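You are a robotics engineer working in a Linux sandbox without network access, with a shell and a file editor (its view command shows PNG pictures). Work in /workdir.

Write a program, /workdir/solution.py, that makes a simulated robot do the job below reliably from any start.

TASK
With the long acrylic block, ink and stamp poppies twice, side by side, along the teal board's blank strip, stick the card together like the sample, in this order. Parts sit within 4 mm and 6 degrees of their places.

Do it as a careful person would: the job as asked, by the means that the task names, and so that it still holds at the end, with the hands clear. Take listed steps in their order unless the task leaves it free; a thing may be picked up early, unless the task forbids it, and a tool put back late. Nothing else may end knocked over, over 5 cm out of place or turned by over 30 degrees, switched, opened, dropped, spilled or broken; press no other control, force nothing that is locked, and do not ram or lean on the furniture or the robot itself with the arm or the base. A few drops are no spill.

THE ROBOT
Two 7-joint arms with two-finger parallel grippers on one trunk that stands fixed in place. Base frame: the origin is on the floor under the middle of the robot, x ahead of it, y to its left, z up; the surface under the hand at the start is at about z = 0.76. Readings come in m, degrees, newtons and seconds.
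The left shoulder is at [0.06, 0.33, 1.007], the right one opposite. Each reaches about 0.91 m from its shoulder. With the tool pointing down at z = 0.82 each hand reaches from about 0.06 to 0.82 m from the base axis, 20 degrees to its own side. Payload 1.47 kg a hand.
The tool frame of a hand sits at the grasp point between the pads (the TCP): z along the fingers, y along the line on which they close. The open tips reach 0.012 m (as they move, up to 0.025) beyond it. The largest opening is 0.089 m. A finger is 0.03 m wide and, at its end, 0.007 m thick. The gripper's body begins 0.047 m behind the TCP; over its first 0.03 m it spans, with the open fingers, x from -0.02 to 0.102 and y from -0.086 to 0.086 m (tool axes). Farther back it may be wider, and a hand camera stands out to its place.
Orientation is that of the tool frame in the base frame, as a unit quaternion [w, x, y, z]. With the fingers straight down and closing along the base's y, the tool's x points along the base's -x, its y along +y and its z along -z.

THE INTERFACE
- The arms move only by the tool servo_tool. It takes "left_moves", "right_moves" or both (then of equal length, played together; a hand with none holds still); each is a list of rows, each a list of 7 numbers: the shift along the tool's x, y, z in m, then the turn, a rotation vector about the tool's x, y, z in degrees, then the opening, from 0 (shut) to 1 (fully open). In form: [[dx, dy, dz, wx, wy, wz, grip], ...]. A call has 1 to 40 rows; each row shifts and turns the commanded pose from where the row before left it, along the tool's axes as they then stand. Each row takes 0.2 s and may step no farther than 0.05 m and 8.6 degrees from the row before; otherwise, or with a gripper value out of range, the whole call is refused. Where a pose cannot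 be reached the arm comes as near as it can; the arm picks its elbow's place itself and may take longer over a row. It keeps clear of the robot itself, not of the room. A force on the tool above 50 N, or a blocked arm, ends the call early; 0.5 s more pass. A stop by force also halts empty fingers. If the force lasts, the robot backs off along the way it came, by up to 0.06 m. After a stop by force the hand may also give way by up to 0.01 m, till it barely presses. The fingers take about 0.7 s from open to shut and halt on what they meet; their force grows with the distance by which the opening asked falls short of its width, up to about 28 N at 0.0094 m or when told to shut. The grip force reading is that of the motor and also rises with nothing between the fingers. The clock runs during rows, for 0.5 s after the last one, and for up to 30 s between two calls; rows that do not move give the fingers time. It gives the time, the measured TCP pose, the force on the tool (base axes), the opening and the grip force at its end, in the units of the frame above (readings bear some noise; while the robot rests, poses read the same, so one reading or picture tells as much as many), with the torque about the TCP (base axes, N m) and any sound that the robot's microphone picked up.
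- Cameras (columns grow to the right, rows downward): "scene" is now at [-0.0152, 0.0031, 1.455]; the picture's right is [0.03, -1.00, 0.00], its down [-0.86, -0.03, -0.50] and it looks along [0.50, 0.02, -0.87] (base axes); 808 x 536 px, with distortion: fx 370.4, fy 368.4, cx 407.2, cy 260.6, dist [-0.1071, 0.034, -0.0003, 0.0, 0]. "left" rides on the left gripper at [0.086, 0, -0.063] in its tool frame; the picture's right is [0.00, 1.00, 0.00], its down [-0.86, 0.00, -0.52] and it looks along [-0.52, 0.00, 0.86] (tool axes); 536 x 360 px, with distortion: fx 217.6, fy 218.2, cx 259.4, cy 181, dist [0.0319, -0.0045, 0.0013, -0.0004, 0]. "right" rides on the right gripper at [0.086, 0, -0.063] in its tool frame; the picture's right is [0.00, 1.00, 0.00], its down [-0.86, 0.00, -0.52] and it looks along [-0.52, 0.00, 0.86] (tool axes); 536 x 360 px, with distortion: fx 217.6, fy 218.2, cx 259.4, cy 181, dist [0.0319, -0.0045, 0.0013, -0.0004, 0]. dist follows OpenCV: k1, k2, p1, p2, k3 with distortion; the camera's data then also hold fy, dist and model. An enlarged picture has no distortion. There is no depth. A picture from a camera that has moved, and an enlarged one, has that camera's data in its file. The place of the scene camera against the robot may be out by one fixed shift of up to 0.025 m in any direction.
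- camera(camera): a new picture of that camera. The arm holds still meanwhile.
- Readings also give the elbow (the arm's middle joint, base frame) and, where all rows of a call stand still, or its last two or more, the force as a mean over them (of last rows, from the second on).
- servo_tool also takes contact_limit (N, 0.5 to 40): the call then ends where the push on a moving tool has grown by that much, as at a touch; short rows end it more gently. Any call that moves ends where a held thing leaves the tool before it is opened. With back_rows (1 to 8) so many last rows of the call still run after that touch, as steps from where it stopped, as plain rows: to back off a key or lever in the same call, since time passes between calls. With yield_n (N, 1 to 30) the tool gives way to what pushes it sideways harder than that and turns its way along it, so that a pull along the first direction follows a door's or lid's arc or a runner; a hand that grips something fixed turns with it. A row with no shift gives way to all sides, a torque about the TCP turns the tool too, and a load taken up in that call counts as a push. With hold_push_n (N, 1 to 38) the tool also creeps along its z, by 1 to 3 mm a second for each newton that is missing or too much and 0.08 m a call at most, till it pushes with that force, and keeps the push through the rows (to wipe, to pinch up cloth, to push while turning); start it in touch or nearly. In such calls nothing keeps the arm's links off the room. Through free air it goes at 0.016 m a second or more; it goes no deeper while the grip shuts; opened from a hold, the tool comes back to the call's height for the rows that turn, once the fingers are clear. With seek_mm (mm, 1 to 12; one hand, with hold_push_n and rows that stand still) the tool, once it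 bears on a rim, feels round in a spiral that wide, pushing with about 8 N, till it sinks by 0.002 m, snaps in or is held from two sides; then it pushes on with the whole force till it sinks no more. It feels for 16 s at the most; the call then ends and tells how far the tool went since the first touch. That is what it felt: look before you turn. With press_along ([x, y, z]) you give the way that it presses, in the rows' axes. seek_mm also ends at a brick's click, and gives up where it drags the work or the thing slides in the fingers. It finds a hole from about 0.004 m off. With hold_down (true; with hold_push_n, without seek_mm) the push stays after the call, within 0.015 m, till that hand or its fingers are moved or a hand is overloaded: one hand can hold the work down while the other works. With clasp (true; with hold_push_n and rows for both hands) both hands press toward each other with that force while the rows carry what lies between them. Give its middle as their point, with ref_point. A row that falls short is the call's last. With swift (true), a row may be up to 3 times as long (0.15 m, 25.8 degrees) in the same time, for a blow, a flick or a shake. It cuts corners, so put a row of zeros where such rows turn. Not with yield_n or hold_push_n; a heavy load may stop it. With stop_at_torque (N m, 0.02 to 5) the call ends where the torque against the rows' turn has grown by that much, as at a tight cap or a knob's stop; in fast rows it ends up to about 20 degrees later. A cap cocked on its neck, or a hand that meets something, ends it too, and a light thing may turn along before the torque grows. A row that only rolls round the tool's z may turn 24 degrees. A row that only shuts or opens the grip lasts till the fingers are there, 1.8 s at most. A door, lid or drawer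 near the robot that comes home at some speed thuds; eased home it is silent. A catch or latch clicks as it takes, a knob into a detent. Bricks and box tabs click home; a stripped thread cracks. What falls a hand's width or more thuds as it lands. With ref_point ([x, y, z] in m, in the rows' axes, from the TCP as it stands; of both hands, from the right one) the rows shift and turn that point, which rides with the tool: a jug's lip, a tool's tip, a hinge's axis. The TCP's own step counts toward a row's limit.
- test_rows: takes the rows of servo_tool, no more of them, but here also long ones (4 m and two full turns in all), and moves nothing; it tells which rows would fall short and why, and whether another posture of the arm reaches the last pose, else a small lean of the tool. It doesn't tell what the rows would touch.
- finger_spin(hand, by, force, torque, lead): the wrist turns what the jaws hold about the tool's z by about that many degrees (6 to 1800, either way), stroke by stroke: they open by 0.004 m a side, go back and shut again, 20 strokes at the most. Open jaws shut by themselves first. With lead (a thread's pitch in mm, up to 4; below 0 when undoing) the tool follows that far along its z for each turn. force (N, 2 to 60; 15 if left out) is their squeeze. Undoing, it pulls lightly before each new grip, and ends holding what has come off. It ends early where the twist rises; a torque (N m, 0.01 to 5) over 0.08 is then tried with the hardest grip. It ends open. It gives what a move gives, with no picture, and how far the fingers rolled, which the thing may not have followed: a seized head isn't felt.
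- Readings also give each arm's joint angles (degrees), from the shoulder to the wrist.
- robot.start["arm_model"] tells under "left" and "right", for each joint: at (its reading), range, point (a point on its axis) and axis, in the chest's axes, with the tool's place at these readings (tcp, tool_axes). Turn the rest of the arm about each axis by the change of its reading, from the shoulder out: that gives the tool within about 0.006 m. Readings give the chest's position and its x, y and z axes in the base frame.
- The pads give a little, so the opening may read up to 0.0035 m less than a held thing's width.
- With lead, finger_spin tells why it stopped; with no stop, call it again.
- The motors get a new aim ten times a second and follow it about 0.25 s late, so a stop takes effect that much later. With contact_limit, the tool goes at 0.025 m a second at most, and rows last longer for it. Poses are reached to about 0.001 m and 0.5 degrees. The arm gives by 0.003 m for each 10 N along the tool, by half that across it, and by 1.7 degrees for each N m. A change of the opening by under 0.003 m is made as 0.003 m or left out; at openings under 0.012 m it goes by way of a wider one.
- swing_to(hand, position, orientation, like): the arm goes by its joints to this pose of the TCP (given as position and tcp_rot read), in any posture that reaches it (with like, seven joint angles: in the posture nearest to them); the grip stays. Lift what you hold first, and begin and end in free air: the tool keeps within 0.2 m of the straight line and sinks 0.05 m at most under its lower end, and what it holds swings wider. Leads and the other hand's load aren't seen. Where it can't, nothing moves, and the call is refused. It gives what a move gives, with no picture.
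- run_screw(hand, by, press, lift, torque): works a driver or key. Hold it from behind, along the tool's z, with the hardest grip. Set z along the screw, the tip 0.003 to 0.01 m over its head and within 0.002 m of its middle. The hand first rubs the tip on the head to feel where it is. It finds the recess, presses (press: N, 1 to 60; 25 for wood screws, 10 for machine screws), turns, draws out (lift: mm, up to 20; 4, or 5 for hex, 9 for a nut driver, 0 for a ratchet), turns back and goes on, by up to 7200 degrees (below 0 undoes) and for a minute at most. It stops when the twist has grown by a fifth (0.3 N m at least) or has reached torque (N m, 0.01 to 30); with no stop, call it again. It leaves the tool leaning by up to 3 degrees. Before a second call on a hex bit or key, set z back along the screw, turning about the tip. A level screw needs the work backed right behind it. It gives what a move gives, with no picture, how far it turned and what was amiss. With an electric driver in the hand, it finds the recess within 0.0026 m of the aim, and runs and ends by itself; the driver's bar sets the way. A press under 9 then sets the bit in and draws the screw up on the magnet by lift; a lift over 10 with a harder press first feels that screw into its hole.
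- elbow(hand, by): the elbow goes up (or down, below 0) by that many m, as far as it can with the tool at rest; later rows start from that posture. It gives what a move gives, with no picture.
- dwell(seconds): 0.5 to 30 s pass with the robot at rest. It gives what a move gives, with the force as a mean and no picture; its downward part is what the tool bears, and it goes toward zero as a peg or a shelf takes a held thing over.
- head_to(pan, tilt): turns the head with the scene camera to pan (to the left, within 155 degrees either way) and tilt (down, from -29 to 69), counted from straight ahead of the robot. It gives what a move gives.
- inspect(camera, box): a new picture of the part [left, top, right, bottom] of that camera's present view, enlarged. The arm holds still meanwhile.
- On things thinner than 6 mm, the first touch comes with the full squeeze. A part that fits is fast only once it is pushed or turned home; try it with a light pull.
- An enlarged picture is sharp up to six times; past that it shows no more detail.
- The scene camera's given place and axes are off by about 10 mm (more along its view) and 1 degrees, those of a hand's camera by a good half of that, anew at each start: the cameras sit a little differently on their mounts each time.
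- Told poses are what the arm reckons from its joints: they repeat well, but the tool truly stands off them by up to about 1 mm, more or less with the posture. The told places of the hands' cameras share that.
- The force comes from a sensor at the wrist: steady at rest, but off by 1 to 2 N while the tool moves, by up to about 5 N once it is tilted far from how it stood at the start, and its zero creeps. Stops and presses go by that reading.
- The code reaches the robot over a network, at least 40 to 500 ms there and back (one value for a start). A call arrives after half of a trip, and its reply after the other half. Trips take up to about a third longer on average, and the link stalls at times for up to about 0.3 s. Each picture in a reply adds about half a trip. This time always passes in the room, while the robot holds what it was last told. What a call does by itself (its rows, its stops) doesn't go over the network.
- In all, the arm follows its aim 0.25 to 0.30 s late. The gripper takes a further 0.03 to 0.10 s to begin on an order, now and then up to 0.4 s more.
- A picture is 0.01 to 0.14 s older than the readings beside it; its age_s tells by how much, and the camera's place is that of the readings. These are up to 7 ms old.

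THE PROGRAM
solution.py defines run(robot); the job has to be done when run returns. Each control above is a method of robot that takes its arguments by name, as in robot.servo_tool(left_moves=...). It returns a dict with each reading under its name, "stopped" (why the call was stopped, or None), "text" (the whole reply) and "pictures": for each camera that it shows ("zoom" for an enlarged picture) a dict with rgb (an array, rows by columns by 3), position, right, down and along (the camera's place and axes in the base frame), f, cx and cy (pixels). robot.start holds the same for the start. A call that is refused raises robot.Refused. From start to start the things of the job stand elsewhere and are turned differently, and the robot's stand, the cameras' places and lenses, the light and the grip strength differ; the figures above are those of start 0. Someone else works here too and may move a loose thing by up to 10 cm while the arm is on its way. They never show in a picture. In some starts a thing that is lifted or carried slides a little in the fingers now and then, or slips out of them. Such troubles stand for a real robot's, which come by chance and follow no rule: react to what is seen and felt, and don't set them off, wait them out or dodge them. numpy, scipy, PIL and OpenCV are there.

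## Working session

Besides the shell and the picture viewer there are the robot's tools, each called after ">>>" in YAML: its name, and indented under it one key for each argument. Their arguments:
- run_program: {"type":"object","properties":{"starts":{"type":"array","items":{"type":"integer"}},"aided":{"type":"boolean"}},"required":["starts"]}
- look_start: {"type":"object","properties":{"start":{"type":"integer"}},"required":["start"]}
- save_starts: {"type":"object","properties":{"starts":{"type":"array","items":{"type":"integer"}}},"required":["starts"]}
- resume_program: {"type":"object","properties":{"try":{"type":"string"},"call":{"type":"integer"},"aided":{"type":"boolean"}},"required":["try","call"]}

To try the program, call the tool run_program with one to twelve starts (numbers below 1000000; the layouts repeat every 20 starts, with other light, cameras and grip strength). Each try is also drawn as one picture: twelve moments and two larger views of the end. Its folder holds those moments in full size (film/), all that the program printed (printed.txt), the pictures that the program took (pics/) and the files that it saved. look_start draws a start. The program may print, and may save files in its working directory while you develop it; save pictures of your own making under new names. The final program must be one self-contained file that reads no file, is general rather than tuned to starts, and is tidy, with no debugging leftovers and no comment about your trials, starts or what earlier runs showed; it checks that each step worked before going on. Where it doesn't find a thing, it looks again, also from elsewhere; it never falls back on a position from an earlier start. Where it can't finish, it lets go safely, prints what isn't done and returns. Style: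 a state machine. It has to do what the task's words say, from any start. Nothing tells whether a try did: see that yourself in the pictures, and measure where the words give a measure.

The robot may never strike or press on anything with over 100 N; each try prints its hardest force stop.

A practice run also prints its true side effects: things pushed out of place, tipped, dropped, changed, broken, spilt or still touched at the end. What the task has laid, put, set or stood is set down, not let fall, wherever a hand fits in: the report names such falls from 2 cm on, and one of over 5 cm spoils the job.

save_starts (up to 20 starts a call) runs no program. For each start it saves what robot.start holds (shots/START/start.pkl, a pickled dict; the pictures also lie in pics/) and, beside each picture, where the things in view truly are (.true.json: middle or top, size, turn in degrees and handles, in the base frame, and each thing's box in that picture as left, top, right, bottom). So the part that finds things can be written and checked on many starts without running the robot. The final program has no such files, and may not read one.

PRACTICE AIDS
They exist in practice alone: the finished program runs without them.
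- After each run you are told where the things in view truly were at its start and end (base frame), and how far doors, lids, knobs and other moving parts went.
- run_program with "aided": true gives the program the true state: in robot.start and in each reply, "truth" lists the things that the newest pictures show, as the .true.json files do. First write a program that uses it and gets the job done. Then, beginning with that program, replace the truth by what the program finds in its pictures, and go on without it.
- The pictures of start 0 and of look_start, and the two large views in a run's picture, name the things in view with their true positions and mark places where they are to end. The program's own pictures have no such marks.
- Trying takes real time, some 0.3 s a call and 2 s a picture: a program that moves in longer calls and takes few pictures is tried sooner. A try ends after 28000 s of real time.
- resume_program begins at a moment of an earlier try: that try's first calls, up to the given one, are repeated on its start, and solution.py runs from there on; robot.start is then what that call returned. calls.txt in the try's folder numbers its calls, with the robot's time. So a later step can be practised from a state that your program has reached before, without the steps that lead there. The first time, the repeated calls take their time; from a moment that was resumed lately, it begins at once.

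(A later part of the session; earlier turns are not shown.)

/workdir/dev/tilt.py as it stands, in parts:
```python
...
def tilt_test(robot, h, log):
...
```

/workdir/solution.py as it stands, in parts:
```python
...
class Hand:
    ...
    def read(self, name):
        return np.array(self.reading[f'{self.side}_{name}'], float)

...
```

```bash
cd /workdir; sed -n 900,1369p solution.py
```

```text
        hand.fly(pose, hover)
        hand.settle(pose, hover)
        self.check_held(part)
        if self.finger_room(part, hand.pose, self.stuck_outlines(hand)) < 5 * MM:
            hand.touch(CARD_Z + PAPER + MM + part.depth)             # the tips stay off the stuck parts
        elif not hand.touch(part.place_z + part.depth - 3 * MM):
            raise Setback(f'the {part.name} met nothing at its place')
        self.release(part, part.place_z)
        return State.FIND

    def brush(self):
        """Pass the fingertips from the neighbours over the part's edge: should it lean on them, it drops off."""
        part = self.thing
        outward = np.sign(part.place.xy[0] - self.strip.place.xy[0])
        part.brushed = True
        for b in part.ends:
            start = np.array((-outward * (part.width / 2 + 11 * MM), b))
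            self.sweep(part.pose.at(start), part.pose.at(start + (outward * 8 * MM, 0)), CARD_Z + PAPER + 1.2 * MM)
        return State.FIND

    def nudge(self):
        """Push the part to its place with the side of the fingertips, from where it stands out most."""
        part, hand = self.thing, self.thing.hand
        part.nudges += 1
        aim = self.aim_for(part)
        off = aim.inverse() * part.pose.turned_towards(aim.yaw, part.symmetry or 1)
        reach = part.outline.max(axis=0) + TIPS_OUTLINE.max(axis=0)
        neighbours = self.stuck_outlines(hand, part.place_z)
        pushes = [(off.at((0, b)), np.array((1, 0))) for b in part.ends] + [(off.xy, np.array((0, 1)))]
        for point, axis in sorted(pushes, key=lambda push: -abs(push[0] @ push[1])):
            error, side = abs(point @ axis), axis * np.sign(point @ axis)
            start, end = point + side * (reach + 4 * MM), point + side * (reach - error)
            if error > MM and clearance(aim.at(start + TIPS_OUTLINE), neighbours) > MM:
                self.sweep(aim.at(start), aim.at(end), part.base + 0.8 * MM)
                part.pose = Pose((part.pose.xy + aim.xy) / 2, part.pose.yaw)
                return State.FIND
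        return State.PRESS

    def press(self):
        part, hand = self.thing, self.thing.hand
        a_axis, b_axis = rot2(hand.card.yaw).T
        for b in part.press_spots:
            self.poise(hand, part.pose.at((0, b * MM)) + TIPS_EDGE * a_axis)
            hand.lean(lift(-LEAN * b_axis, 0))
            marks = self.marks_around(part)
            if not hand.dab(STICK_FORCE):
                raise Setback(f'the fingertips met nothing at the {part.name}')
            if not self.stays_behind(part, marks):
                return State.WIPE_OFF
        part.stuck = True
        return State.FIND

    def wipe_off(self):
        """Set what clings to the fingertips down again, and slide them off it."""
        part, hand = self.thing, self.thing.hand
        part.wipes += 1
        top = part.base + part.thickness + tip_reach(0)
        hand.shift((0, 0, top + 4 * MM - hand.aim[2]))
        if not hand.touch(top - 3 * MM):
            raise Setback(f'the fingertips met nothing at the {part.name}')
        hand.press(STICK_FORCE, 0.5, rest=0.6 * MM)
        for _ in range(3):
            hand.shift(lift(rot2(hand.card.yaw) @ (0, (-1) ** part.wipes * WIPE / 3), 0))
        if part.wipes > MOST_WIPES:
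            return State.FINISH
        marks = self.marks_around(part)
        hand.shift((0, 0, 6 * MM))
        return State.FIND if self.stays_behind(part, marks) else State.WIPE_OFF

    def next(self):
        self.to_do.pop(0)
        self.setbacks = 0
        return State.FIND if self.to_do else State.FINISH

    def recover(self):
        if not self.calibrated:
            return State.SURVEY
        thing, hand = self.thing, self.thing.hand
        if thing.held is not None:
            if hand.holding:
                hand.rise_to(self.carry_height(thing))
                return self.use_for(thing)
            thing.pose, thing.held = hand.pose * thing.held, None
        elif hand.holding:
            hand.set_opening(self.opening_for(thing))
        hand.rise_to(self.look_height(thing))
        self.other_hand().park()
        if self.setbacks > 2:
            hand.park()
        self.search(thing)
        return State.FIND

    def finish(self):
        if self.to_do and self.thing.held is not None and self.thing.hand.holding:
            thing = self.thing
            if thing is self.block:
                thing.hand.move((self.hand_pose(thing, self.block_home), self.carry_height(thing)))
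            thing.hand.touch(TABLE_Z + thing.depth - 3 * MM)
            self.release(thing, thing.hand.position[2] - thing.hang)
        for hand in (self.left, self.right):
            hand.park()
        return State.DONE

    def report(self):
        undone = [f'print {number} is missing' for number in range(self.prints + 1, len(PRINT_PLACES) + 1)]
        if self.block in self.to_do and self.block.picks:
            undone.append('the block may not be back in its place')
        undone += [f'the {part.name} is not stuck on' for part in self.parts if not part.stuck]
        undone += self.flaws
        print('Not done: ' + '; '.join(undone) + '.' if undone else 'The card is stamped and stuck together.')

    # ------------------------------------------------------------ finding things

    def find_board(self):
        """The card's rough pose, from the teal board in the head's picture."""
        pattern = Pattern(teal, BOARD_OUTLINE, 24 * MM, 3 * MM, least=0.5)
        for pan, tilt in ((None, None), (0, 60), (20, 50), (-20, 50)):
            if pan is not None:
                self.robot.head_to(pan=pan, tilt=tilt)
            view = View(self.robot.camera(camera='scene')['pictures']['scene'])
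            card, quality = match(view, pattern, Pose((0.45, 0)), BOARD_Z, 0.35, 30)
            if quality >= pattern.least:
                return card
        raise Setback('the teal board is not in sight')

    def calibrate_hand(self, hand):
        """Feel the card's height, then fit the camera's mount to views of the card from three sides."""
        hand.fly(hand.card * spot(0, 0, 90 * hand.sign), 1.0, OPEN)
        card, quality = match(hand.look(), self.card_pattern, hand.card, CARD_Z, 0.08, 10)
        if quality < self.card_pattern.least:
            raise Setback('the card is not in sight')
        z = CARD_Z + tip_reach(0)
        hand.fly(card * spot(-10, 0, 90 * hand.sign), z + 0.025, 0)
        if not hand.touch(z - 0.02):
            raise Setback('the card was not felt')
        hand.level += hand.position[2] - z
        hand.follow()
        hand.rise_to(z + 0.02)
        sightings = []
        for turn, z in ((90, 0.85), (90, 0.935), (170, 0.935), (10, 0.935)):
            hand.fly(card * spot(-10, 0, turn * hand.sign), z, OPEN)
            view = View(hand.look().picture)
            pose, quality = match(view, self.card_pattern, card, CARD_Z, 0.05, 10)
            if quality >= self.card_pattern.least:
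                sightings.append((view, pose))
        fix, card, agreement = fit_camera(sightings) if len(sightings) >= 3 else (None, None, 0)
        if agreement < 0.6:
            raise Setback('the views of the card do not agree')
        hand.fix, hand.card = fix, card

    def card_has_moved(self, hand, view):
        """Over the card, bring its pose up to date from a view; True if it was far off."""
        old = hand.card
        if depth_in(CARD_OUTLINE, old.local(hand.pose.xy)) < 0:
            return False
        for part in self.parts:
            if part.held is None:
                self.hide_part(view, hand, part)
        card = fit_card(view, old) or self.seek_card(hand)
        for either in (self.left, self.right):
            either.card = card * old.inverse() * either.card
        for part in self.parts:
            if part is not self.thing:
                part.pose = card * old.inverse() * part.pose
        return not card.close_to(old, 4 * MM, 3)

    def seek_card(self, hand):
        """Find the card anew, from high above."""
        card = hand.card
        for reach, turn in ((0.12, 30), (0.02, 5)):
            hand.fly(card * spot(-10, 0, 90 * hand.sign), TRAVEL_Z)
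            view = self.look_past_load(hand)
            card, quality = match(view, self.card_pattern, card, CARD_Z, reach, turn)
        if quality < self.card_pattern.least:
            raise Setback('the card is not in sight')
        return fit_card(view, card) or card

    def head_view(self, pose, half):
        """An enlarged picture from the head of the square around a pose."""
        whole = View(self.robot.camera(camera='scene')['pictures']['scene'])
        corners = whole.project(lift(pose.xy + rectangle(2, 2) / MM * half, BOARD_Z))
        size = np.array(whole.clear.shape[::-1])
        low = np.clip(corners.min(axis=0), 0, size - 40)
        box = [int(value) for value in (*low, *np.clip(corners.max(axis=0), low + 40, size))]
        return View(self.robot.inspect(camera='scene', box=box)['pictures']['zoom'])

    def look_past_load(self, hand):
        """A view from a hand, without the thing that it carries."""
        view, load, z = hand.look(), self.thing, hand.position[2]
        if load.held is not None:
            view.hide(prism((hand.pose * load.held).at(1.05 * load.outline), z - load.depth,
                            z - load.hang + load.thickness))
        return view

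    def look_for(self, thing):
        return self.hide_lookalikes(self.look_past_load(thing.hand), thing)

    def hide_lookalikes(self, view, thing):
        if thing.place is not None:
            for part in self.parts:
                if part is not thing and part.pattern.colour is thing.pattern.colour:
                    self.hide_part(view, thing.hand, part)
        return view

    def hide_part(self, view, hand, part):
        view.hide(prism(self.seen_by(hand, part).at(part.outline), part.base, part.base + part.thickness))

    def locate(self, thing):
        """Bring a thing's pose up to date from close by; returns the view that shows it."""
        for _ in range(4):
            if self.block.held is not None:
                self.go_beside(thing)
            else:
                thing.hand.fly(self.best_grip(thing)[0], self.look_height(thing), self.opening_for(thing))
            view = self.look_for(thing)
            pose, _ = thing.find_in(view, thing.pose, thing.base, 0.03, 12)
            if pose is None:
                self.search(thing)
                continue
            as_expected = pose.close_to(thing.pose, 6 * MM, 8)
            thing.pose = pose
            if as_expected:
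                return view
            self.measure_base(thing)
        raise Setback(f'the {thing.name} is not seen clearly')

    def search(self, thing):
        """Look for a thing from above, from several sides, and at last with the head."""
        hand, last = thing.hand, thing.pose
        yaw = hand.yaw if self.block.held is not None else hand.card.yaw + 90 * hand.sign
        supports = (TABLE_Z,) if thing is self.pad else (TABLE_Z, CARD_Z, STAND_Z)
        for a, back in ((0, 0.03), (0.04, 0.11), (0.04, -0.06)):
            hand.fly(Pose(last.xy + (a, 0), yaw) * Pose((-back, 0)), TRAVEL_Z)
            if self.spot_in(self.look_for(thing), thing, last, 0.13, supports):
                break
        else:
            hand.park()
            self.search_with_head(thing)
        self.measure_base(thing)

    def search_with_head(self, thing):
        for x, y in ((0, 0), (0.2, 0), (0, -0.25), (0, 0.25), (0.2, -0.25), (0.2, 0.25)):
            middle = Pose(thing.pose.xy + (x, y), thing.pose.yaw)
            view = self.hide_lookalikes(self.head_view(middle, 0.2), thing)
            if self.spot_in(view, thing, middle, 0.2, (thing.base,)):
                return
        raise Setback(f'the {thing.name} is nowhere in sight')

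    def spot_in(self, view, thing, middle, reach, supports):
        """Search a wide area of a view, at any turn; True if the thing is there."""
        easel = thing.hand.card.at(EASEL_OUTLINE)
        view.hide(prism(easel, BOARD_Z, EASEL_Z))
        finds = [(*thing.find_in(view, middle, base, reach, 180), base) for base in supports]
        pose, _, base = max(finds, key=lambda find: find[1])
        if pose is None or depth_in(easel, pose.xy) > -15 * MM:
            return False
        thing.pose, thing.base = pose, base
        return True

    def measure_base(self, thing):
        """Find what a thing lies on: at its true height, views from two sides agree on its place."""
        if thing is self.pad:
            return
        hand, views = thing.hand, []
        for side in (1, -1):
            if self.block.held is not None:
                self.go_beside(thing, 20 * MM * (side - 1))
            else:
                grip = self.best_grip(thing)[0]
                hand.fly(grip * spot(-20, 0) if side < 0 else grip * spot(20, 0), thing.base + 0.12)
            views.append(self.look_for(thing))
        finds = []
        for base in SUPPORTS:
            (first, quality), (second, other) = (thing.find_in(view, thing.pose, base, 0.03, 12) for view in views)
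            if first and second:
                finds.append((first.distance(second) / MM - 5 * (quality + other), base, second))
        if finds:
            _, thing.base, thing.pose = min(finds, key=lambda find: find[0])

    def measure_grip(self, thing):
        """See how a thing sits in the fingers that have just closed on it; their pads set a part's turn."""
        if thing is self.block:
            return self.watch_block()
        hand = thing.hand
        pose, _ = thing.find_in(self.hide_lookalikes(hand.look(), thing), hand.pose * thing.held, thing.base, 8 * MM, 12)
        if pose is not None:
            thing.held = Pose(hand.pose.local(pose.xy), thing.held.yaw)

    def watch_block(self):
        """See how the block sits now; its label's size in the picture tells how far it has slid."""
        hand, block = self.right, self.block
        self.check_held(block)
        view, near = hand.look(), hand.pose * block.held

        def fit(hang):
            return *match(view, self.label_photo, near, hand.position[2] - hang + block.face, 0.014, 6), hang

        best = fit(block.hang)
        for step in (MM, -MM):
            while (other := fit(best[2] + step))[1] > best[1] + 0.002:
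                best = other
        if best[1] >= self.label_photo.least:
            block.held, block.hang = hand.pose.inverse() * best[0], best[2]

    def check_held(self, thing):
        if not thing.hand.holding:
            raise Setback(f'the {thing.name} slipped out')

    def judge_prints(self, view):
        for number, place in enumerate(PRINT_PLACES, 1):
            place = self.strip.pose * place
            found, _ = match(view, self.print_pattern, place, self.strip.base + PAPER, 12 * MM, 8)
            if not found.close_to(place, 4 * MM, 6):
                self.flaws.append(f'print {number} is off its place')

    # ------------------------------------------------------------ planning

    def other_hand(self):
        return self.left if self.thing.hand is self.right else self.right

    def use_for(self, thing):
        """The state that goes on with a thing in the hand."""
        return self.block_step if thing is self.block else State.LAY

    def seen_by(self, hand, part):
        return hand.card * part.hand.card.inverse() * part.pose

    def in_place(self, part, distance, degrees):
        place = part.hand.card * part.place
        return part.pose.close_to(place, distance, degrees if part.symmetry else 180, part.symmetry or 360)

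    def opening_for(self, thing):
        return OPEN if thing is self.block else thing.width + 12 * MM

    def look_height(self, thing):
        return max(thing.base, BOARD_Z) + 0.058

    def carry_height(self, thing):
        return thing.depth + max(BLOCK_CARRY_Z if thing is self.block else PART_CARRY_Z, thing.base + 8 * MM)

    def stuck_outlines(self, hand, level=CARD_Z):
        """The outlines of the stuck parts that stand above a level."""
        return [self.seen_by(hand, part).at(part.outline) for part in self.parts
                if part.stuck and part.base + part.thickness > level + MM]

    def finger_room(self, thing, pose, outlines):
        """How far the fingertips beside a thing stay from these outlines, with the hand at this pose."""
        across = thing.width / 2 / MM + 7
        return min(clearance(pose.at(rectangle(30, 12, (0, side * across))), outlines) for side in (1, -1))

    def best_grip(self, thing):
        """The hand's pose for taking a thing, and the room that its fingers have there."""
        hand = thing.hand
        others = [part for part in self.parts if part is not thing]
        in_the_way = [self.seen_by(hand, part).at(part.outline) for part in others
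                      if part.base + part.face > thing.base + MM]
        if thing.base < STAND_Z or thing.failed_grips:
            in_the_way += [(hand.card * part.stand).at((0.75, 0.9) * part.outline) for part in self.parts]
        choices = []
        for grip in thing.grips():
            pose = (thing.pose * grip).turned_towards(162 * hand.sign, 360)
            if not 35 <= hand.sign * pose.yaw <= 290:
                continue
            room = self.finger_room(thing, pose, in_the_way)
            from_easel = clearance(pose.at(CAMERA_OUTLINE), [hand.card.at(EASEL_OUTLINE)])
            failures = sum(pose.close_to(failed, 12 * MM, 15) for failed in thing.failed_grips)
            merit = (min(room, MM) + 3 * min(from_easel, 6 * MM) - 2 * MM * failures
                     - 0.05 * np.linalg.norm(grip.xy) - 0.002 * MM * abs(pose.yaw - 90 * hand.sign))
            choices.append((merit, pose, room))
        return max(choices, key=lambda choice: choice[0])[1:]

    def aim_for(self, part):
        """The part's place, eased away from the neighbours that are stuck already."""
        hand = part.hand
        place = hand.card * part.place
        if part.beneath:
            return Pose((place.xy + part.beneath.pose.xy) / 2, place.yaw)
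        neighbours = self.stuck_outlines(hand)
        changes = [(a, 0, yaw) for a in np.arange(-1.75, 2, 0.25) for yaw in (-1, -0.5, 0, 0.5, 1)]
        poses = [place * spot(*change) for change in sorted(changes, key=lambda change: np.dot((1, 0, 0.3), np.abs(change)))]
        return max(poses, key=lambda pose: round(min(clearance(pose.at(part.outline), neighbours), GAP), 4))

    def hand_pose(self, thing, pose):
        """Where the hand has to be for the thing in it to have this pose."""
        return (pose * thing.held.inverse()).turned_towards(162 * thing.hand.sign, 360)

    # ------------------------------------------------------------ handling

    def go_beside(self, thing, farther=0.0):
        """With the block in hand, go where the camera sees past it to a thing."""
        hand = self.right
        over = self.hand_pose(self.block, Pose(thing.pose.xy, hand.card.yaw))
        aside = (0.09 if thing is self.pad else 0.07) + farther
        hand.rise_to(self.carry_height(self.block))
        hand.move((Pose(over.at((5 * MM, 0)) + rot2(hand.card.yaw) @ (aside, 0), over.yaw),
                   self.carry_height(self.block)))

    def carry(self, thing, pose):
        """Carry a thing low over a pose."""
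        hand, z = thing.hand, self.carry_height(thing)
        hand.rise_to(z)
        goal = self.hand_pose(thing, pose)
        here, there = hand.card.inverse() * hand.pose, hand.card.inverse() * goal
        if thing is not self.block and abs(here.xy[1] - there.xy[1]) > 0.03:
            hand.move(*((hand.card * Pose((LANE, end.xy[1]), end.yaw), z) for end in (here, there)))
        hand.move((goal, z))

    def bring_block(self, pose, base):
        """Carry the block over a pose, and lower it to base until it is seen to hang just there."""
        hand, block = self.right, self.block
        self.carry(block, pose)
        self.watch_block()
        for _ in range(3):
            hang = block.hang
            hand.settle(self.hand_pose(block, pose), base + block.depth)
            self.watch_block()
            if abs(block.hang - hang) < 1.5 * MM and (hand.pose * block.held).close_to(pose, 1 * MM, 1.5):
                break

    def set_stamp_on(self, pose, level):
        """Lower the stamp straight down until it touches what lies at this pose and level."""
        self.bring_block(pose, level + 6 * MM)
        if not self.right.touch(level + self.block.hang - 4 * MM):
            raise Setback('the stamp met nothing')

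    def poise(self, hand, xy):
        """Bring the shut fingertips over a point of the card, just clear of the parts, without swinging the camera round."""
        if hand.opening > 0:
            hand.set_opening(0)
        pose = Pose(xy, hand.card.yaw + 90).turned_towards(hand.yaw, 180)
        z = self.thing.base + self.thing.thickness + 6 * MM + tip_reach(0)
        hand.rise_to(z)
        hand.settle(pose, z)

    def sweep(self, start, end, level):
        """Move the shut fingertips gently from start to end at this level, unless something is in their way."""
        hand = self.thing.hand
        self.poise(hand, start)
        if not hand.touch(level + tip_reach(0)):
            hand.shift(lift(end - start, 0), contact_limit=3.0)
            hand.shift(lift(2 * MM * (start - end) / np.linalg.norm(start - end), 0))

    def marks_around(self, part):
        """How the card looks around the fingertips that are over a part."""
        hand, corner = part.hand, CARD_OUTLINE.max(axis=0)
        around = np.clip(hand.card.local(hand.pose.xy) + rectangle(70, 70), -corner, corner)
        return photo_pattern(hand.look(), around, hand.card, CARD_Z + PAPER)

    def stays_behind(self, part, marks):
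        """With the fingertips just raised from a part: True if neither the card nor the part comes up with them."""
        hand = part.hand
        view = hand.look()
        resting, *lifted = (match(view, marks, hand.card, CARD_Z + PAPER + rise * MM, 0.7 * MM, 0)[1]
                            for rise in (0, 3, 4.5, 6))
        if resting < max(lifted):
            return False
        hand.rise_to(self.look_height(part))
        view, rise = self.look_for(part), hand.position[2] - tip_reach(0) - part.base - part.thickness
        resting, lifted = (part.find_in(view, part.pose, base, 8 * MM, 6)[1] for base in (part.base, part.base + rise))
        return resting > max(lifted, 0.5)

    def release(self, thing, base):
        hand = thing.hand
        thing.pose, thing.base, thing.held = hand.pose * thing.held, base, None
        hand.set_opening(OPEN if thing is self.block else thing.width + 8 * MM)
        hand.rise_to(self.look_height(thing))


def run(robot):
    Job(robot).run()
```

```bash
cd /workdir/dev; cat > tilt_hook.py <<'EOF'

_final1 = _final
def _final(job, robot):
    _final1(job, robot)
    if 'truth' in robot.start and not job.to_do:
        tilt_test(robot, job.left, _L)
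EOF
cat final_v74.py wrap.py tilt.py tilt_hook.py > ../solution.py; cd ..; python3 -c "import ast;ast.parse(open('solution.py').read())"
```

```text
(no output)
```

>>> run_program:
  starts: [60,61,62,63,64,65,66,67,68,69]
  aided: true

```text
start 60: the program ran to its end; ended at 692 s after 583 calls; force stops 0; side effects: none; picture: runs/089_start60/film.png
truly, at the start (base frame, m): long acrylic block middle [0.509, -0.301, 0.772], turned 161.0 degrees; blank strip middle [0.287, -0.112, 0.78], turned -90.0 degrees; red dotted border middle [0.365, -0.112, 0.78], turned -90.0 degrees; red dotted border middle [0.407, -0.112, 0.78], turned -90.0 degrees; green banner middle [0.403, 0.22, 0.78], turned -90.0 degrees; red paper poppy middle [0.343, 0.258, 0.78], turned -90.0 degrees; orange paper poppy middle [0.343, 0.186, 0.78], turned -90.0 degrees; black poppy centre middle [0.279, 0.258, 0.781], turned -90.0 degrees; black poppy centre middle [0.279, 0.186, 0.781], turned -90.0 degrees; sample card easel middle [0.404, 0.06, 0.831], turned -90.0 degrees; teal layout board middle [0.335, 0.06, 0.769], turned -90.0 degrees; cream card base middle [0.295, 0.06, 0.772], turned -90.0 degrees; grid paper middle [0.636, 0.098, 0.763], its own corners [[0.497, 0.314, 0.763], [0.496, -0.118, 0.763], [0.775, -0.119, 0.763], [0.776, 0.313, 0.763]], 100% lying open; poppy field cling stamp middle [0.509, -0.301, 0.762], turned -19.0 degrees; black ink pad middle [0.371, -0.318, 0.769], turned 0.0 degrees; folded white card base middle [0.654, 0.122, 0.764], its own corners [[0.603, 0.192, 0.765], [0.603, 0.052, 0.765], [0.603, 0.052, 0.764], [0.603, 0.192, 0.764]], 52% lying open
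truly, at the end (base frame, m): long acrylic block middle [0.51, -0.301, 0.772], turned 161.0 degrees; blank strip middle [0.305, 0.062, 0.774], turned -90.0 degrees; red dotted border middle [0.27, 0.061, 0.774], turned -89.0 degrees; red dotted border middle [0.342, 0.062, 0.774], turned -89.0 degrees; green banner middle [0.252, 0.094, 0.774], turned -89.0 degrees; red paper poppy middle [0.251, 0.041, 0.774], turned -88.0 degrees; orange paper poppy middle [0.251, 0.009, 0.774], turned -91.0 degrees; black poppy centre middle [0.251, 0.04, 0.777], turned -90.0 degrees; black poppy centre middle [0.251, 0.009, 0.777], turned -91.0 degrees; cream card base middle [0.292, 0.061, 0.772], turned -90.0 degrees; teal layout board middle [0.332, 0.061, 0.769], turned -90.0 degrees; stamp cleaner spray trigger middle [0.498, -0.62, 0.94], turned to -0.0 degrees (shut 0.0, open 20.0); stamp cleaner spray middle [0.525, -0.635, 0.872], turned -30.0 degrees; black ink pad middle [0.373, -0.316, 0.769], turned 1.0 degrees; stamp scrub pad middle [0.545, -0.5, 0.767], turned -93.0 degrees; grid paper middle [0.636, 0.098, 0.763], its own corners [[0.497, 0.314, 0.763], [0.496, -0.118, 0.763], [0.775, -0.119, 0.763], [0.776, 0.313, 0.763]], 100% lying open
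truly, parts that move: plate of the stamping platform turns from 0 (shut) to 108 (open) degrees: -0.2 at the start, -0.2 to -0.2 on the way, -0.2 at the end; stamp cleaner spray trigger turns from 0 (shut) to 20 (open) degrees: -0 at the start, -0 to -0 on the way, -0 at the end; poppy stamp case lid turns from 0 (shut) to 184 (open) degrees: -0 at the start, -0 to -0 on the way, -0 at the end
The card is stamped and stuck together.

start 61: the program ran to its end; ended at 936 s after 595 calls; force stops 0; side effects: none; picture: runs/089_start61/film.png
truly, at the start (base frame, m): long acrylic block middle [0.522, -0.349, 0.772], turned -148.0 degrees; blank strip middle [0.287, -0.162, 0.78], turned -90.0 degrees; red dotted border middle [0.365, -0.162, 0.78], turned -90.0 degrees; red dotted border middle [0.407, -0.162, 0.78], turned -90.0 degrees; green banner middle [0.403, 0.17, 0.78], turned -90.0 degrees; red paper poppy middle [0.343, 0.208, 0.78], turned -90.0 degrees; orange paper poppy middle [0.343, 0.136, 0.78], turned -90.0 degrees; black poppy centre middle [0.279, 0.208, 0.781], turned -90.0 degrees; black poppy centre middle [0.279, 0.136, 0.781], turned -90.0 degrees; sample card easel middle [0.404, 0.01, 0.831], turned -90.0 degrees; black ink pad middle [0.349, -0.322, 0.769], turned -10.0 degrees; poppy field cling stamp middle [0.521, -0.349, 0.762], turned 32.0 degrees; teal layout board middle [0.335, 0.01, 0.769], turned -90.0 degrees; cream card base middle [0.295, 0.01, 0.772], turned -90.0 degrees; dragonfly cling stamp middle [0.646, 0.198, 0.767], turned -79.0 degrees; grid paper middle [0.636, 0.048, 0.763], its own corners [[0.497, 0.264, 0.763], [0.496, -0.168, 0.763], [0.775, -0.169, 0.763], [0.776, 0.263,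 0.763]], 100% lying open
truly, at the end (base frame, m): long acrylic block middle [0.522, -0.348, 0.772], turned -148.0 degrees; blank strip middle [0.308, 0.011, 0.774], turned -90.0 degrees; red dotted border middle [0.273, 0.011, 0.774], turned -89.0 degrees; red dotted border middle [0.344, 0.01, 0.774], turned -89.0 degrees; green banner middle [0.256, 0.043, 0.774], turned -91.0 degrees; red paper poppy middle [0.253, -0.01, 0.774], turned -91.0 degrees; orange paper poppy middle [0.254, -0.042, 0.774], turned -93.0 degrees; black poppy centre middle [0.255, -0.011, 0.777], turned -90.0 degrees; black poppy centre middle [0.254, -0.042, 0.777], turned -91.0 degrees; cream card base middle [0.295, 0.01, 0.772], turned -90.0 degrees; teal layout board middle [0.335, 0.01, 0.769], turned -90.0 degrees; stamp cleaner spray trigger middle [0.498, -0.67, 0.94], turned to -0.0 degrees (shut 0.0, open 20.0); stamp cleaner spray middle [0.525, -0.685, 0.872], turned -30.0 degrees; black ink pad middle [0.347, -0.322, 0.769], turned -9.0 degrees; stamp scrub pad middle [0.545, -0.55, 0.767], turned -93.0 degrees; poppy field cling stamp middle [0.521, -0.348, 0.762], turned 32.0 degrees
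truly, parts that move: plate of the stamping platform turns from 0 (shut) to 108 (open) degrees: -0.2 at the start, -0.2 to -0.2 on the way, -0.2 at the end; stamp cleaner spray trigger turns from 0 (shut) to 20 (open) degrees: -0 at the start, -0 to -0 on the way, -0 at the end; poppy stamp case lid turns from 0 (shut) to 184 (open) degrees: -0 at the start, -0 to -0 on the way, -0 at the end
The card is stamped and stuck together.

start 62: the program ran to its end; ended at 812 s after 609 calls; force stops 0; side effects: none; picture: runs/089_start62/film.png
truly, at the start (base frame, m): long acrylic block middle [0.487, -0.389, 0.772], turned -11.0 degrees; blank strip middle [0.287, -0.212, 0.78], turned -90.0 degrees; red dotted border middle [0.365, -0.212, 0.78], turned -90.0 degrees; red dotted border middle [0.407, -0.212, 0.78], turned -90.0 degrees; green banner middle [0.403, 0.12, 0.78], turned -90.0 degrees; red paper poppy middle [0.343, 0.158, 0.78], turned -90.0 degrees; orange paper poppy middle [0.343, 0.086, 0.78], turned -90.0 degrees; black poppy centre middle [0.279, 0.158, 0.781], turned -90.0 degrees; black poppy centre middle [0.279, 0.086, 0.781], turned -90.0 degrees; sample card easel middle [0.404, -0.04, 0.831], turned -90.0 degrees; teal layout board middle [0.335, -0.04, 0.769], turned -90.0 degrees; cream card base middle [0.295, -0.04, 0.772], turned -90.0 degrees; black ink pad middle [0.324, -0.401, 0.769], turned -6.0 degrees; poppy field cling stamp middle [0.488, -0.389, 0.762], turned 169.0 degrees; grid paper middle [0.636, -0.002, 0.763], its own corners [[0.497, 0.214, 0.763], [0.496, -0.218, 0.763], [0.775, -0.219, 0.763], [0.776, 0.213, 0.763]], 100% lying open; white card strip middle [0.652, -0.005, 0.765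], its own corners [[0.625, 0.066, 0.766], [0.622, -0.074, 0.765], [0.679, -0.075, 0.765], [0.682, 0.064, 0.766]], 100% lying open
truly, at the end (base frame, m): long acrylic block middle [0.487, -0.389, 0.772], turned -11.0 degrees; blank strip middle [0.31, -0.038, 0.774], turned -91.0 degrees; red dotted border middle [0.275, -0.038, 0.774], turned -91.0 degrees; red dotted border middle [0.345, -0.038, 0.774], turned -92.0 degrees; green banner middle [0.256, -0.006, 0.774], turned -90.0 degrees; red paper poppy middle [0.254, -0.059, 0.774], turned -89.0 degrees; orange paper poppy middle [0.253, -0.091, 0.774], turned -90.0 degrees; black poppy centre middle [0.255, -0.061, 0.777], turned -90.0 degrees; black poppy centre middle [0.255, -0.091, 0.777], turned -90.0 degrees; cream card base middle [0.296, -0.038, 0.772], turned -90.0 degrees; teal layout board middle [0.336, -0.039, 0.769], turned -90.0 degrees; stamp cleaner spray trigger middle [0.498, -0.72, 0.94], turned to -0.0 degrees (shut 0.0, open 20.0); black ink pad middle [0.321, -0.399, 0.769], turned -6.0 degrees; poppy field cling stamp middle [0.488, -0.39, 0.762], turned 169.0 degrees; stamp cleaner spray middle [0.525, -0.735, 0.872], turned -30.0 degrees; stamp scrub pad middle [0.545, -0.6, 0.767], turned -93.0 degrees
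truly, parts that move: stamp cleaner spray trigger turns from 0 (shut) to 20 (open) degrees: -0 at the start, -0 to -0 on the way, -0 at the end; plate of the stamping platform turns from 0 (shut) to 108 (open) degrees: -0.2 at the start, -0.2 to -0.2 on the way, -0.2 at the end; poppy stamp case lid turns from 0 (shut) to 184 (open) degrees: -0 at the start, -0 to -0 on the way, -0 at the end
The card is stamped and stuck together.

start 63: the program ran to its end; ended at 907 s after 616 calls; force stops 0; side effects: none; picture: runs/089_start63/film.png
truly, at the start (base frame, m): long acrylic block middle [0.694, -0.15, 0.772], turned -21.0 degrees; blank strip middle [0.437, -0.012, 0.78], turned -90.0 degrees; red dotted border middle [0.515, -0.012, 0.78], turned -90.0 degrees; red dotted border middle [0.557, -0.012, 0.78], turned -90.0 degrees; green banner middle [0.553, 0.32, 0.78], turned -90.0 degrees; red paper poppy middle [0.493, 0.358, 0.78], turned -90.0 degrees; orange paper poppy middle [0.493, 0.286, 0.78], turned -90.0 degrees; black poppy centre middle [0.429, 0.358, 0.781], turned -90.0 degrees; black poppy centre middle [0.429, 0.286, 0.781], turned -90.0 degrees; black ink pad middle [0.511, -0.225, 0.769], turned -3.0 degrees; sample card easel middle [0.554, 0.16, 0.831], turned -90.0 degrees; teal layout board middle [0.485, 0.16, 0.769], turned -90.0 degrees; poppy field cling stamp middle [0.694, -0.15, 0.762], turned 159.0 degrees; cream card base middle [0.445, 0.16, 0.772], turned -90.0 degrees
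truly, at the end (base frame, m): long acrylic block middle [0.695, -0.15, 0.772], turned -20.0 degrees; blank strip middle [0.457, 0.162, 0.774], turned -90.0 degrees; red dotted border middle [0.421, 0.16, 0.774], turned -90.0 degrees; red dotted border middle [0.493, 0.161, 0.774], turned -90.0 degrees; green banner middle [0.403, 0.194, 0.774], turned -91.0 degrees; red paper poppy middle [0.403, 0.142, 0.774], turned -93.0 degrees; orange paper poppy middle [0.403, 0.109, 0.774], turned -93.0 degrees; black poppy centre middle [0.403, 0.141, 0.777], turned -90.0 degrees; black poppy centre middle [0.402, 0.109, 0.777], turned -90.0 degrees; cream card base middle [0.443, 0.161, 0.772], turned -90.0 degrees; teal layout board middle [0.483, 0.161, 0.769], turned -90.0 degrees; stamp cleaner spray trigger middle [0.648, -0.52, 0.94], turned to -0.0 degrees (shut 0.0, open 20.0); grid paper middle [0.786, 0.198, 0.763], its own corners [[0.647, 0.414, 0.763], [0.646, -0.018, 0.763], [0.925, -0.019, 0.763], [0.926, 0.413, 0.763]], 100% lying open; stamp cleaner spray middle [0.675, -0.535, 0.872], turned -30.0 degrees; white card strip middle [0.802, 0.195, 0.765], its own corners [[0.775, 0.266, 0.766], [0.772, 0.126, 0.765], [0.829, 0.125, 0.765], [0.832, 0.265, 0.766]], 100% lying open; folded white card base middle [0.804, 0.222, 0.764], its own corners [[0.753, 0.292, 0.765], [0.753, 0.152, 0.765], [0.753, 0.152, 0.764], [0.753, 0.292, 0.764]], 52% lying open
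truly, parts that move: stamp cleaner spray trigger turns from 0 (shut) to 20 (open) degrees: -0 at the start, -0 to -0 on the way, -0 at the end; poppy stamp case lid turns from 0 (shut) to 184 (open) degrees: -0 at the start, -0 to -0 on the way, -0 at the end
The card is stamped and stuck together.

start 64: the program ran to its end; ended at 835 s after 633 calls; force stops 0; side effects: none; picture: runs/089_start64/film.png
truly, at the start (base frame, m): long acrylic block middle [0.49, -0.26, 0.772], turned 104.0 degrees; blank strip middle [0.287, -0.062, 0.78], turned -90.0 degrees; red dotted border middle [0.365, -0.062, 0.78], turned -90.0 degrees; red dotted border middle [0.407, -0.062, 0.78], turned -90.0 degrees; green banner middle [0.403, 0.27, 0.78], turned -90.0 degrees; red paper poppy middle [0.343, 0.308, 0.78], turned -90.0 degrees; orange paper poppy middle [0.343, 0.236, 0.78], turned -90.0 degrees; black poppy centre middle [0.279, 0.308, 0.781], turned -90.0 degrees; black poppy centre middle [0.279, 0.236, 0.781], turned -90.0 degrees; sample card easel middle [0.404, 0.11, 0.831], turned -90.0 degrees; teal layout board middle [0.335, 0.11, 0.769], turned -90.0 degrees; cream card base middle [0.295, 0.11, 0.772], turned -90.0 degrees; grid paper middle [0.636, 0.148, 0.763], its own corners [[0.497, 0.364, 0.763], [0.496, -0.068, 0.763], [0.775, -0.069, 0.763], [0.776, 0.363, 0.763]], 100% lying open; dragonfly cling stamp middle [0.646, 0.298, 0.767], turned -79.0 degrees; folded white card base middle [0.654, 0.172, 0.764], its own corners [[0.603, 0.242, 0.765], [0.603, 0.102, 0.765], [0.603, 0.102, 0.764], [0.603, 0.242, 0.764]], 52% lying open; white card strip middle [0.652, 0.145, 0.765], its own corners [[0.625, 0.216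, 0.766], [0.622, 0.076, 0.765], [0.679, 0.075, 0.765], [0.682, 0.215, 0.766]], 100% lying open
truly, at the end (base frame, m): long acrylic block middle [0.491, -0.259, 0.772], turned 104.0 degrees; blank strip middle [0.306, 0.112, 0.774], turned -89.0 degrees; red dotted border middle [0.27, 0.11, 0.774], turned -88.0 degrees; red dotted border middle [0.34, 0.112, 0.774], turned -89.0 degrees; green banner middle [0.252, 0.143, 0.774], turned -89.0 degrees; red paper poppy middle [0.252, 0.09, 0.774], turned -90.0 degrees; orange paper poppy middle [0.252, 0.059, 0.774], turned -91.0 degrees; black poppy centre middle [0.253, 0.09, 0.777], turned -90.0 degrees; black poppy centre middle [0.252, 0.059, 0.777], turned -90.0 degrees; cream card base middle [0.292, 0.111, 0.772], turned -90.0 degrees; teal layout board middle [0.332, 0.111, 0.769], turned -90.0 degrees; stamp cleaner spray trigger middle [0.498, -0.57, 0.94], turned to -0.0 degrees (shut 0.0, open 20.0); stamp cleaner spray middle [0.525, -0.585, 0.872], turned -30.0 degrees; stamp scrub pad middle [0.545, -0.45, 0.767], turned -93.0 degrees; black ink pad middle [0.371, -0.272, 0.769], turned 4.0 degrees; grid paper middle [0.636, 0.148, 0.763], its own corners [[0.497, 0.364, 0.763], [0.496, -0.068, 0.763], [0.775, -0.069, 0.763], [0.776, 0.363, 0.763]], 100% lying open
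truly, parts that move: plate of the stamping platform turns from 0 (shut) to 108 (open) degrees: -0.2 at the start, -0.2 to -0.2 on the way, -0.2 at the end; stamp cleaner spray trigger turns from 0 (shut) to 20 (open) degrees: -0 at the start, -0 to -0 on the way, -0 at the end
The card is stamped and stuck together.

start 65: the program ran to its end; ended at 779 s after 604 calls; force stops 0; side effects: none; picture: runs/089_start65/film.png
truly, at the start (base frame, m): long acrylic block middle [0.677, -0.235, 0.772], turned 105.0 degrees; blank strip middle [0.437, -0.062, 0.78], turned -90.0 degrees; red dotted border middle [0.515, -0.062, 0.78], turned -90.0 degrees; red dotted border middle [0.557, -0.062, 0.78], turned -90.0 degrees; green banner middle [0.553, 0.27, 0.78], turned -90.0 degrees; red paper poppy middle [0.493, 0.308, 0.78], turned -90.0 degrees; orange paper poppy middle [0.493, 0.236, 0.78], turned -90.0 degrees; black poppy centre middle [0.429, 0.308, 0.781], turned -90.0 degrees; black poppy centre middle [0.429, 0.236, 0.781], turned -90.0 degrees; cream card base middle [0.445, 0.11, 0.772], turned -90.0 degrees; sample card easel middle [0.554, 0.11, 0.831], turned -90.0 degrees; black ink pad middle [0.525, -0.235, 0.769], turned -10.0 degrees; teal layout board middle [0.485, 0.11, 0.769], turned -90.0 degrees
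truly, at the end (base frame, m): long acrylic block middle [0.677, -0.235, 0.772], turned 105.0 degrees; blank strip middle [0.458, 0.112, 0.774], turned -91.0 degrees; red dotted border middle [0.423, 0.111, 0.774], turned -91.0 degrees; red dotted border middle [0.493, 0.111, 0.774], turned -91.0 degrees; green banner middle [0.404, 0.145, 0.774], turned -90.0 degrees; red paper poppy middle [0.403, 0.09, 0.774], turned -92.0 degrees; orange paper poppy middle [0.402, 0.06, 0.774], turned -92.0 degrees; black poppy centre middle [0.404, 0.09, 0.777], turned -90.0 degrees; black poppy centre middle [0.403, 0.06, 0.777], turned -90.0 degrees; cream card base middle [0.445, 0.111, 0.772], turned -90.0 degrees; teal layout board middle [0.485, 0.111, 0.769], turned -90.0 degrees; stamp cleaner spray trigger middle [0.648, -0.57, 0.94], turned to -0.0 degrees (shut 0.0, open 20.0); grid paper middle [0.786, 0.148, 0.763], its own corners [[0.647, 0.364, 0.763], [0.646, -0.068, 0.763], [0.925, -0.069, 0.763], [0.926, 0.363, 0.763]], 100% lying open; black ink pad middle [0.527, -0.235, 0.769], turned -10.0 degrees; white card strip middle [0.802, 0.145, 0.765], its own corners [[0.775, 0.216, 0.766], [0.772, 0.076, 0.765], [0.829, 0.075, 0.765], [0.832, 0.215, 0.766]], 100% lying open; folded white card base middle [0.804, 0.172, 0.764], its own corners [[0.753, 0.242, 0.765], [0.753, 0.102, 0.765], [0.753, 0.102, 0.764], [0.753, 0.242, 0.764]], 52% lying open
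truly, parts that move: stamp cleaner spray trigger turns from 0 (shut) to 20 (open) degrees: -0 at the start, -0 to -0 on the way, -0 at the end; poppy stamp case lid turns from 0 (shut) to 184 (open) degrees: -0 at the start, -0 to -0 on the way, -0 at the end
The card is stamped and stuck together.

start 66: the program ran to its end; ended at 767 s after 613 calls; force stops 0; side effects: none; picture: runs/089_start66/film.png
truly, at the start (base frame, m): long acrylic block middle [0.499, -0.415, 0.772], turned -10.0 degrees; blank strip middle [0.287, -0.162, 0.78], turned -90.0 degrees; red dotted border middle [0.365, -0.162, 0.78], turned -90.0 degrees; red dotted border middle [0.407, -0.162, 0.78], turned -90.0 degrees; green banner middle [0.403, 0.17, 0.78], turned -90.0 degrees; red paper poppy middle [0.343, 0.208, 0.78], turned -90.0 degrees; orange paper poppy middle [0.343, 0.136, 0.78], turned -90.0 degrees; black poppy centre middle [0.279, 0.208, 0.781], turned -90.0 degrees; black poppy centre middle [0.279, 0.136, 0.781], turned -90.0 degrees; sample card easel middle [0.404, 0.01, 0.831], turned -90.0 degrees; black ink pad middle [0.342, -0.335, 0.769], turned -9.0 degrees; teal layout board middle [0.335, 0.01, 0.769], turned -90.0 degrees; cream card base middle [0.295, 0.01, 0.772], turned -90.0 degrees; poppy field cling stamp middle [0.499, -0.415, 0.762], turned 170.0 degrees; grid paper middle [0.636, 0.048, 0.763], its own corners [[0.497, 0.264, 0.763], [0.496, -0.168, 0.763], [0.775, -0.169, 0.763], [0.776, 0.263, 0.763]], 100% lying open; white card strip middle [0.652, 0.045, 0.765], its own corners [[0.625, 0.116, 0.766], [0.622, -0.024, 0.765], [0.679, -0.025, 0.765], [0.682, 0.114, 0.766]], 100% lying open
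truly, at the end (base frame, m): long acrylic block middle [0.499, -0.414, 0.772], turned -10.0 degrees; blank strip middle [0.311, 0.011, 0.774], turned -90.0 degrees; red dotted border middle [0.276, 0.011, 0.774], turned -91.0 degrees; red dotted border middle [0.346, 0.012, 0.774], turned -91.0 degrees; green banner middle [0.256, 0.045, 0.774], turned -89.0 degrees; red paper poppy middle [0.256, -0.009, 0.774], turned -91.0 degrees; orange paper poppy middle [0.255, -0.041, 0.774], turned -90.0 degrees; black poppy centre middle [0.256, -0.009, 0.777], turned -90.0 degrees; black poppy centre middle [0.255, -0.042, 0.777], turned -91.0 degrees; cream card base middle [0.296, 0.012, 0.772], turned -90.0 degrees; teal layout board middle [0.336, 0.011, 0.769], turned -90.0 degrees; stamp cleaner spray trigger middle [0.498, -0.67, 0.94], turned to -0.0 degrees (shut 0.0, open 20.0); stamp cleaner spray middle [0.525, -0.685, 0.872], turned -30.0 degrees; black ink pad middle [0.338, -0.336, 0.769], turned -8.0 degrees; poppy field cling stamp middle [0.499, -0.414, 0.762], turned 170.0 degrees; stamp scrub pad middle [0.545, -0.55, 0.767], turned -93.0 degrees
truly, parts that move: stamp cleaner spray trigger turns from 0 (shut) to 20 (open) degrees: -0 at the start, -0 to -0 on the way, -0 at the end; plate of the stamping platform turns from 0 (shut) to 108 (open) degrees: -0.2 at the start, -0.2 to -0.2 on the way, -0.2 at the end; poppy stamp case lid turns from 0 (shut) to 184 (open) degrees: -0 at the start, -0 to -0 on the way, -0 at the end
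The card is stamped and stuck together.

start 67: the program ran to its end; ended at 1472 s after 947 calls; force stops 0; side effects: pc centre is still touched; picture: runs/089_start67/film.png
truly, at the start (base frame, m): long acrylic block middle [0.592, -0.325, 0.772], turned 92.0 degrees; blank strip middle [0.337, -0.112, 0.78], turned -90.0 degrees; red dotted border middle [0.415, -0.112, 0.78], turned -90.0 degrees; red dotted border middle [0.457, -0.112, 0.78], turned -90.0 degrees; green banner middle [0.453, 0.22, 0.78], turned -90.0 degrees; red paper poppy middle [0.393, 0.258, 0.78], turned -90.0 degrees; orange paper poppy middle [0.393, 0.186, 0.78], turned -90.0 degrees; black poppy centre middle [0.329, 0.258, 0.781], turned -90.0 degrees; black poppy centre middle [0.329, 0.186, 0.781], turned -90.0 degrees; sample card easel middle [0.454, 0.06, 0.831], turned -90.0 degrees; black ink pad middle [0.408, -0.281, 0.769], turned -5.0 degrees; teal layout board middle [0.385, 0.06, 0.769], turned -90.0 degrees; cream card base middle [0.345, 0.06, 0.772], turned -90.0 degrees; poppy field cling stamp middle [0.592, -0.325, 0.762], turned -88.0 degrees; grid paper middle [0.686, 0.098, 0.763], its own corners [[0.547, 0.314, 0.763], [0.546, -0.118, 0.763], [0.825, -0.119, 0.763], [0.826, 0.313, 0.763]], 100% lying open; dragonfly cling stamp middle [0.696, 0.248, 0.767], turned -79.0 degrees
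truly, at the end (base frame, m): long acrylic block middle [0.592, -0.326, 0.772], turned 91.0 degrees; blank strip middle [0.354, 0.06, 0.774], turned -90.0 degrees; red dotted border middle [0.32, 0.06, 0.774], turned -91.0 degrees; red dotted border middle [0.389, 0.059, 0.774], turned -90.0 degrees; green banner middle [0.301, 0.093, 0.774], turned -90.0 degrees; red paper poppy middle [0.3, 0.039, 0.774], turned -91.0 degrees; orange paper poppy middle [0.3, 0.007, 0.774], turned -93.0 degrees; black poppy centre middle [0.336, 0.494, 1.048], turned 88.0 degrees; black poppy centre middle [0.301, 0.008, 0.777], turned -90.0 degrees; stamp cleaner spray trigger middle [0.548, -0.62, 0.94], turned to -0.0 degrees (shut 0.0, open 20.0); stamp cleaner spray middle [0.575, -0.635, 0.872], turned -30.0 degrees; black ink pad middle [0.407, -0.283, 0.769], turned -4.0 degrees; stamp scrub pad middle [0.595, -0.5, 0.767], turned -93.0 degrees; plate of the stamping platform middle [0.626, 0.62, 0.775], turned to -0.2 degrees (shut 0.0, open 108.0); butterfly cling stamp middle [0.63, 0.62, 0.77], turned 90.0 degrees; poppy field cling stamp middle [0.593, -0.326, 0.762], turned -89.0 degrees
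truly, parts that move: plate of the stamping platform turns from 0 (shut) to 108 (open) degrees: -0.2 at the start, -0.2 to -0.2 on the way, -0.2 at the end; stamp cleaner spray trigger turns from 0 (shut) to 20 (open) degrees: -0 at the start, -0 to -0 on the way, -0 at the end; poppy stamp case lid turns from 0 (shut) to 184 (open) degrees: -0 at the start, -0 to -0 on the way, -0 at the end
lay: stopped in row 6 (left hand): the held thing left the tool; the commanded pose is now the measured one
wipe_off: the fingertips met nothing at the red poppy's centre
wipe_off: the fingertips met nothing at the red poppy's centre
pick: the fingers missed the red poppy's centre
recover: stopped in row 1 (left hand): the held thing left the tool; the commanded pose is now the measured one
find: the red poppy's centre is not seen clearly
find: the red poppy's centre is not seen clearly
find: the red poppy's centre is not seen clearly
find: the red poppy's centre is not seen clearly
Not done: the red poppy's centre is not stuck on.

start 68: the program ran to its end; ended at 784 s after 592 calls; force stops 0; side effects: none; picture: runs/089_start68/film.png
truly, at the start (base frame, m): long acrylic block middle [0.544, -0.323, 0.772], turned 99.0 degrees; blank strip middle [0.337, -0.112, 0.78], turned -90.0 degrees; red dotted border middle [0.415, -0.112, 0.78], turned -90.0 degrees; red dotted border middle [0.457, -0.112, 0.78], turned -90.0 degrees; green banner middle [0.453, 0.22, 0.78], turned -90.0 degrees; red paper poppy middle [0.393, 0.258, 0.78], turned -90.0 degrees; orange paper poppy middle [0.393, 0.186, 0.78], turned -90.0 degrees; black poppy centre middle [0.329, 0.258, 0.781], turned -90.0 degrees; black poppy centre middle [0.329, 0.186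, 0.781], turned -90.0 degrees; sample card easel middle [0.454, 0.06, 0.831], turned -90.0 degrees; cream card base middle [0.345, 0.06, 0.772], turned -90.0 degrees; teal layout board middle [0.385, 0.06, 0.769], turned -90.0 degrees; black ink pad middle [0.378, -0.344, 0.769], turned 5.0 degrees; poppy field cling stamp middle [0.545, -0.323, 0.762], turned -81.0 degrees
truly, at the end (base frame, m): long acrylic block middle [0.544, -0.324, 0.772], turned 99.0 degrees; blank strip middle [0.355, 0.06, 0.774], turned -90.0 degrees; red dotted border middle [0.319, 0.06, 0.774], turned -90.0 degrees; red dotted border middle [0.39, 0.06, 0.774], turned -90.0 degrees; green banner middle [0.302, 0.093, 0.774], turned -90.0 degrees; red paper poppy middle [0.3, 0.04, 0.774], turned -90.0 degrees; orange paper poppy middle [0.301, 0.006, 0.774], turned -91.0 degrees; black poppy centre middle [0.302, 0.039, 0.777], turned -90.0 degrees; black poppy centre middle [0.301, 0.006, 0.777], turned -91.0 degrees; cream card base middle [0.342, 0.06, 0.772], turned -90.0 degrees; teal layout board middle [0.382, 0.06, 0.769], turned -90.0 degrees; stamp cleaner spray trigger middle [0.548, -0.62, 0.94], turned to -0.0 degrees (shut 0.0, open 20.0); black ink pad middle [0.377, -0.344, 0.769], turned 5.0 degrees; stamp cleaner spray middle [0.575, -0.635, 0.872], turned -30.0 degrees; stamp scrub pad middle [0.595, -0.5, 0.767], turned -93.0 degrees; grid paper middle [0.686, 0.098, 0.763], its own corners [[0.547, 0.314, 0.763], [0.546, -0.118, 0.763], [0.825, -0.119, 0.763], [0.826, 0.313, 0.763]], 100% lying open
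truly, parts that move: plate of the stamping platform turns from 0 (shut) to 108 (open) degrees: -0.2 at the start, -0.2 to -0.2 on the way, -0.2 at the end; stamp cleaner spray trigger turns from 0 (shut) to 20 (open) degrees: -0 at the start, -0 to -0 on the way, -0 at the end; poppy stamp case lid turns from 0 (shut) to 184 (open) degrees: -0 at the start, -0 to -0 on the way, -0 at the end
The card is stamped and stuck together.

start 69: the program ran to its end; ended at 772 s after 637 calls; force stops 0; side effects: none; picture: runs/089_start69/film.png
truly, at the start (base frame, m): long acrylic block middle [0.483, -0.228, 0.772], turned 119.0 degrees; blank strip middle [0.287, -0.012, 0.78], turned -90.0 degrees; red dotted border middle [0.365, -0.012, 0.78], turned -90.0 degrees; red dotted border middle [0.407, -0.012, 0.78], turned -90.0 degrees; green banner middle [0.403, 0.32, 0.78], turned -90.0 degrees; red paper poppy middle [0.343, 0.358, 0.78], turned -90.0 degrees; orange paper poppy middle [0.343, 0.286, 0.78], turned -90.0 degrees; black poppy centre middle [0.279, 0.358, 0.781], turned -90.0 degrees; black poppy centre middle [0.279, 0.286, 0.781], turned -90.0 degrees; sample card easel middle [0.404, 0.16, 0.831], turned -90.0 degrees; teal layout board middle [0.335, 0.16, 0.769], turned -90.0 degrees; poppy field cling stamp middle [0.484, -0.228, 0.762], turned -61.0 degrees; cream card base middle [0.295, 0.16, 0.772], turned -90.0 degrees; black ink pad middle [0.353, -0.246, 0.769], turned 3.0 degrees; grid paper middle [0.636, 0.198, 0.763], its own corners [[0.497, 0.414, 0.763], [0.496, -0.018, 0.763], [0.775, -0.019, 0.763], [0.776, 0.413, 0.763]], 100% lying open; white card strip middle [0.652, 0.195, 0.765], its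 own corners [[0.625, 0.266, 0.766], [0.622, 0.126, 0.765], [0.679, 0.125, 0.765], [0.683, 0.264, 0.766]], 100% lying open
truly, at the end (base frame, m): long acrylic block middle [0.484, -0.228, 0.772], turned 119.0 degrees; blank strip middle [0.309, 0.161, 0.774], turned -89.0 degrees; red dotted border middle [0.274, 0.161, 0.774], turned -88.0 degrees; red dotted border middle [0.345, 0.162, 0.774], turned -87.0 degrees; green banner middle [0.256, 0.194, 0.774], turned -89.0 degrees; red paper poppy middle [0.256, 0.141, 0.774], turned -91.0 degrees; orange paper poppy middle [0.255, 0.11, 0.774], turned -92.0 degrees; black poppy centre middle [0.257, 0.141, 0.777], turned -89.0 degrees; black poppy centre middle [0.256, 0.11, 0.777], turned -90.0 degrees; cream card base middle [0.295, 0.161, 0.772], turned -90.0 degrees; teal layout board middle [0.335, 0.161, 0.769], turned -90.0 degrees; stamp cleaner spray trigger middle [0.498, -0.52, 0.94], turned to -0.0 degrees (shut 0.0, open 20.0); stamp cleaner spray middle [0.525, -0.535, 0.872], turned -30.0 degrees; stamp scrub pad middle [0.545, -0.4, 0.767], turned -93.0 degrees; grid paper middle [0.636, 0.198, 0.763], its own corners [[0.497, 0.414, 0.763], [0.496, -0.018, 0.763], [0.775, -0.019, 0.763], [0.776, 0.413, 0.763]], 100% lying open; black ink pad middle [0.354, -0.245, 0.769], turned 4.0 degrees
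truly, parts that move: stamp cleaner spray trigger turns from 0 (shut) to 20 (open) degrees: -0 at the start, -0 to -0 on the way, -0 at the end; plate of the stamping platform turns from 0 (shut) to 108 (open) degrees: -0.2 at the start, -0.2 to -0.2 on the way, -0.2 at the end
The card is stamped and stuck together.
```

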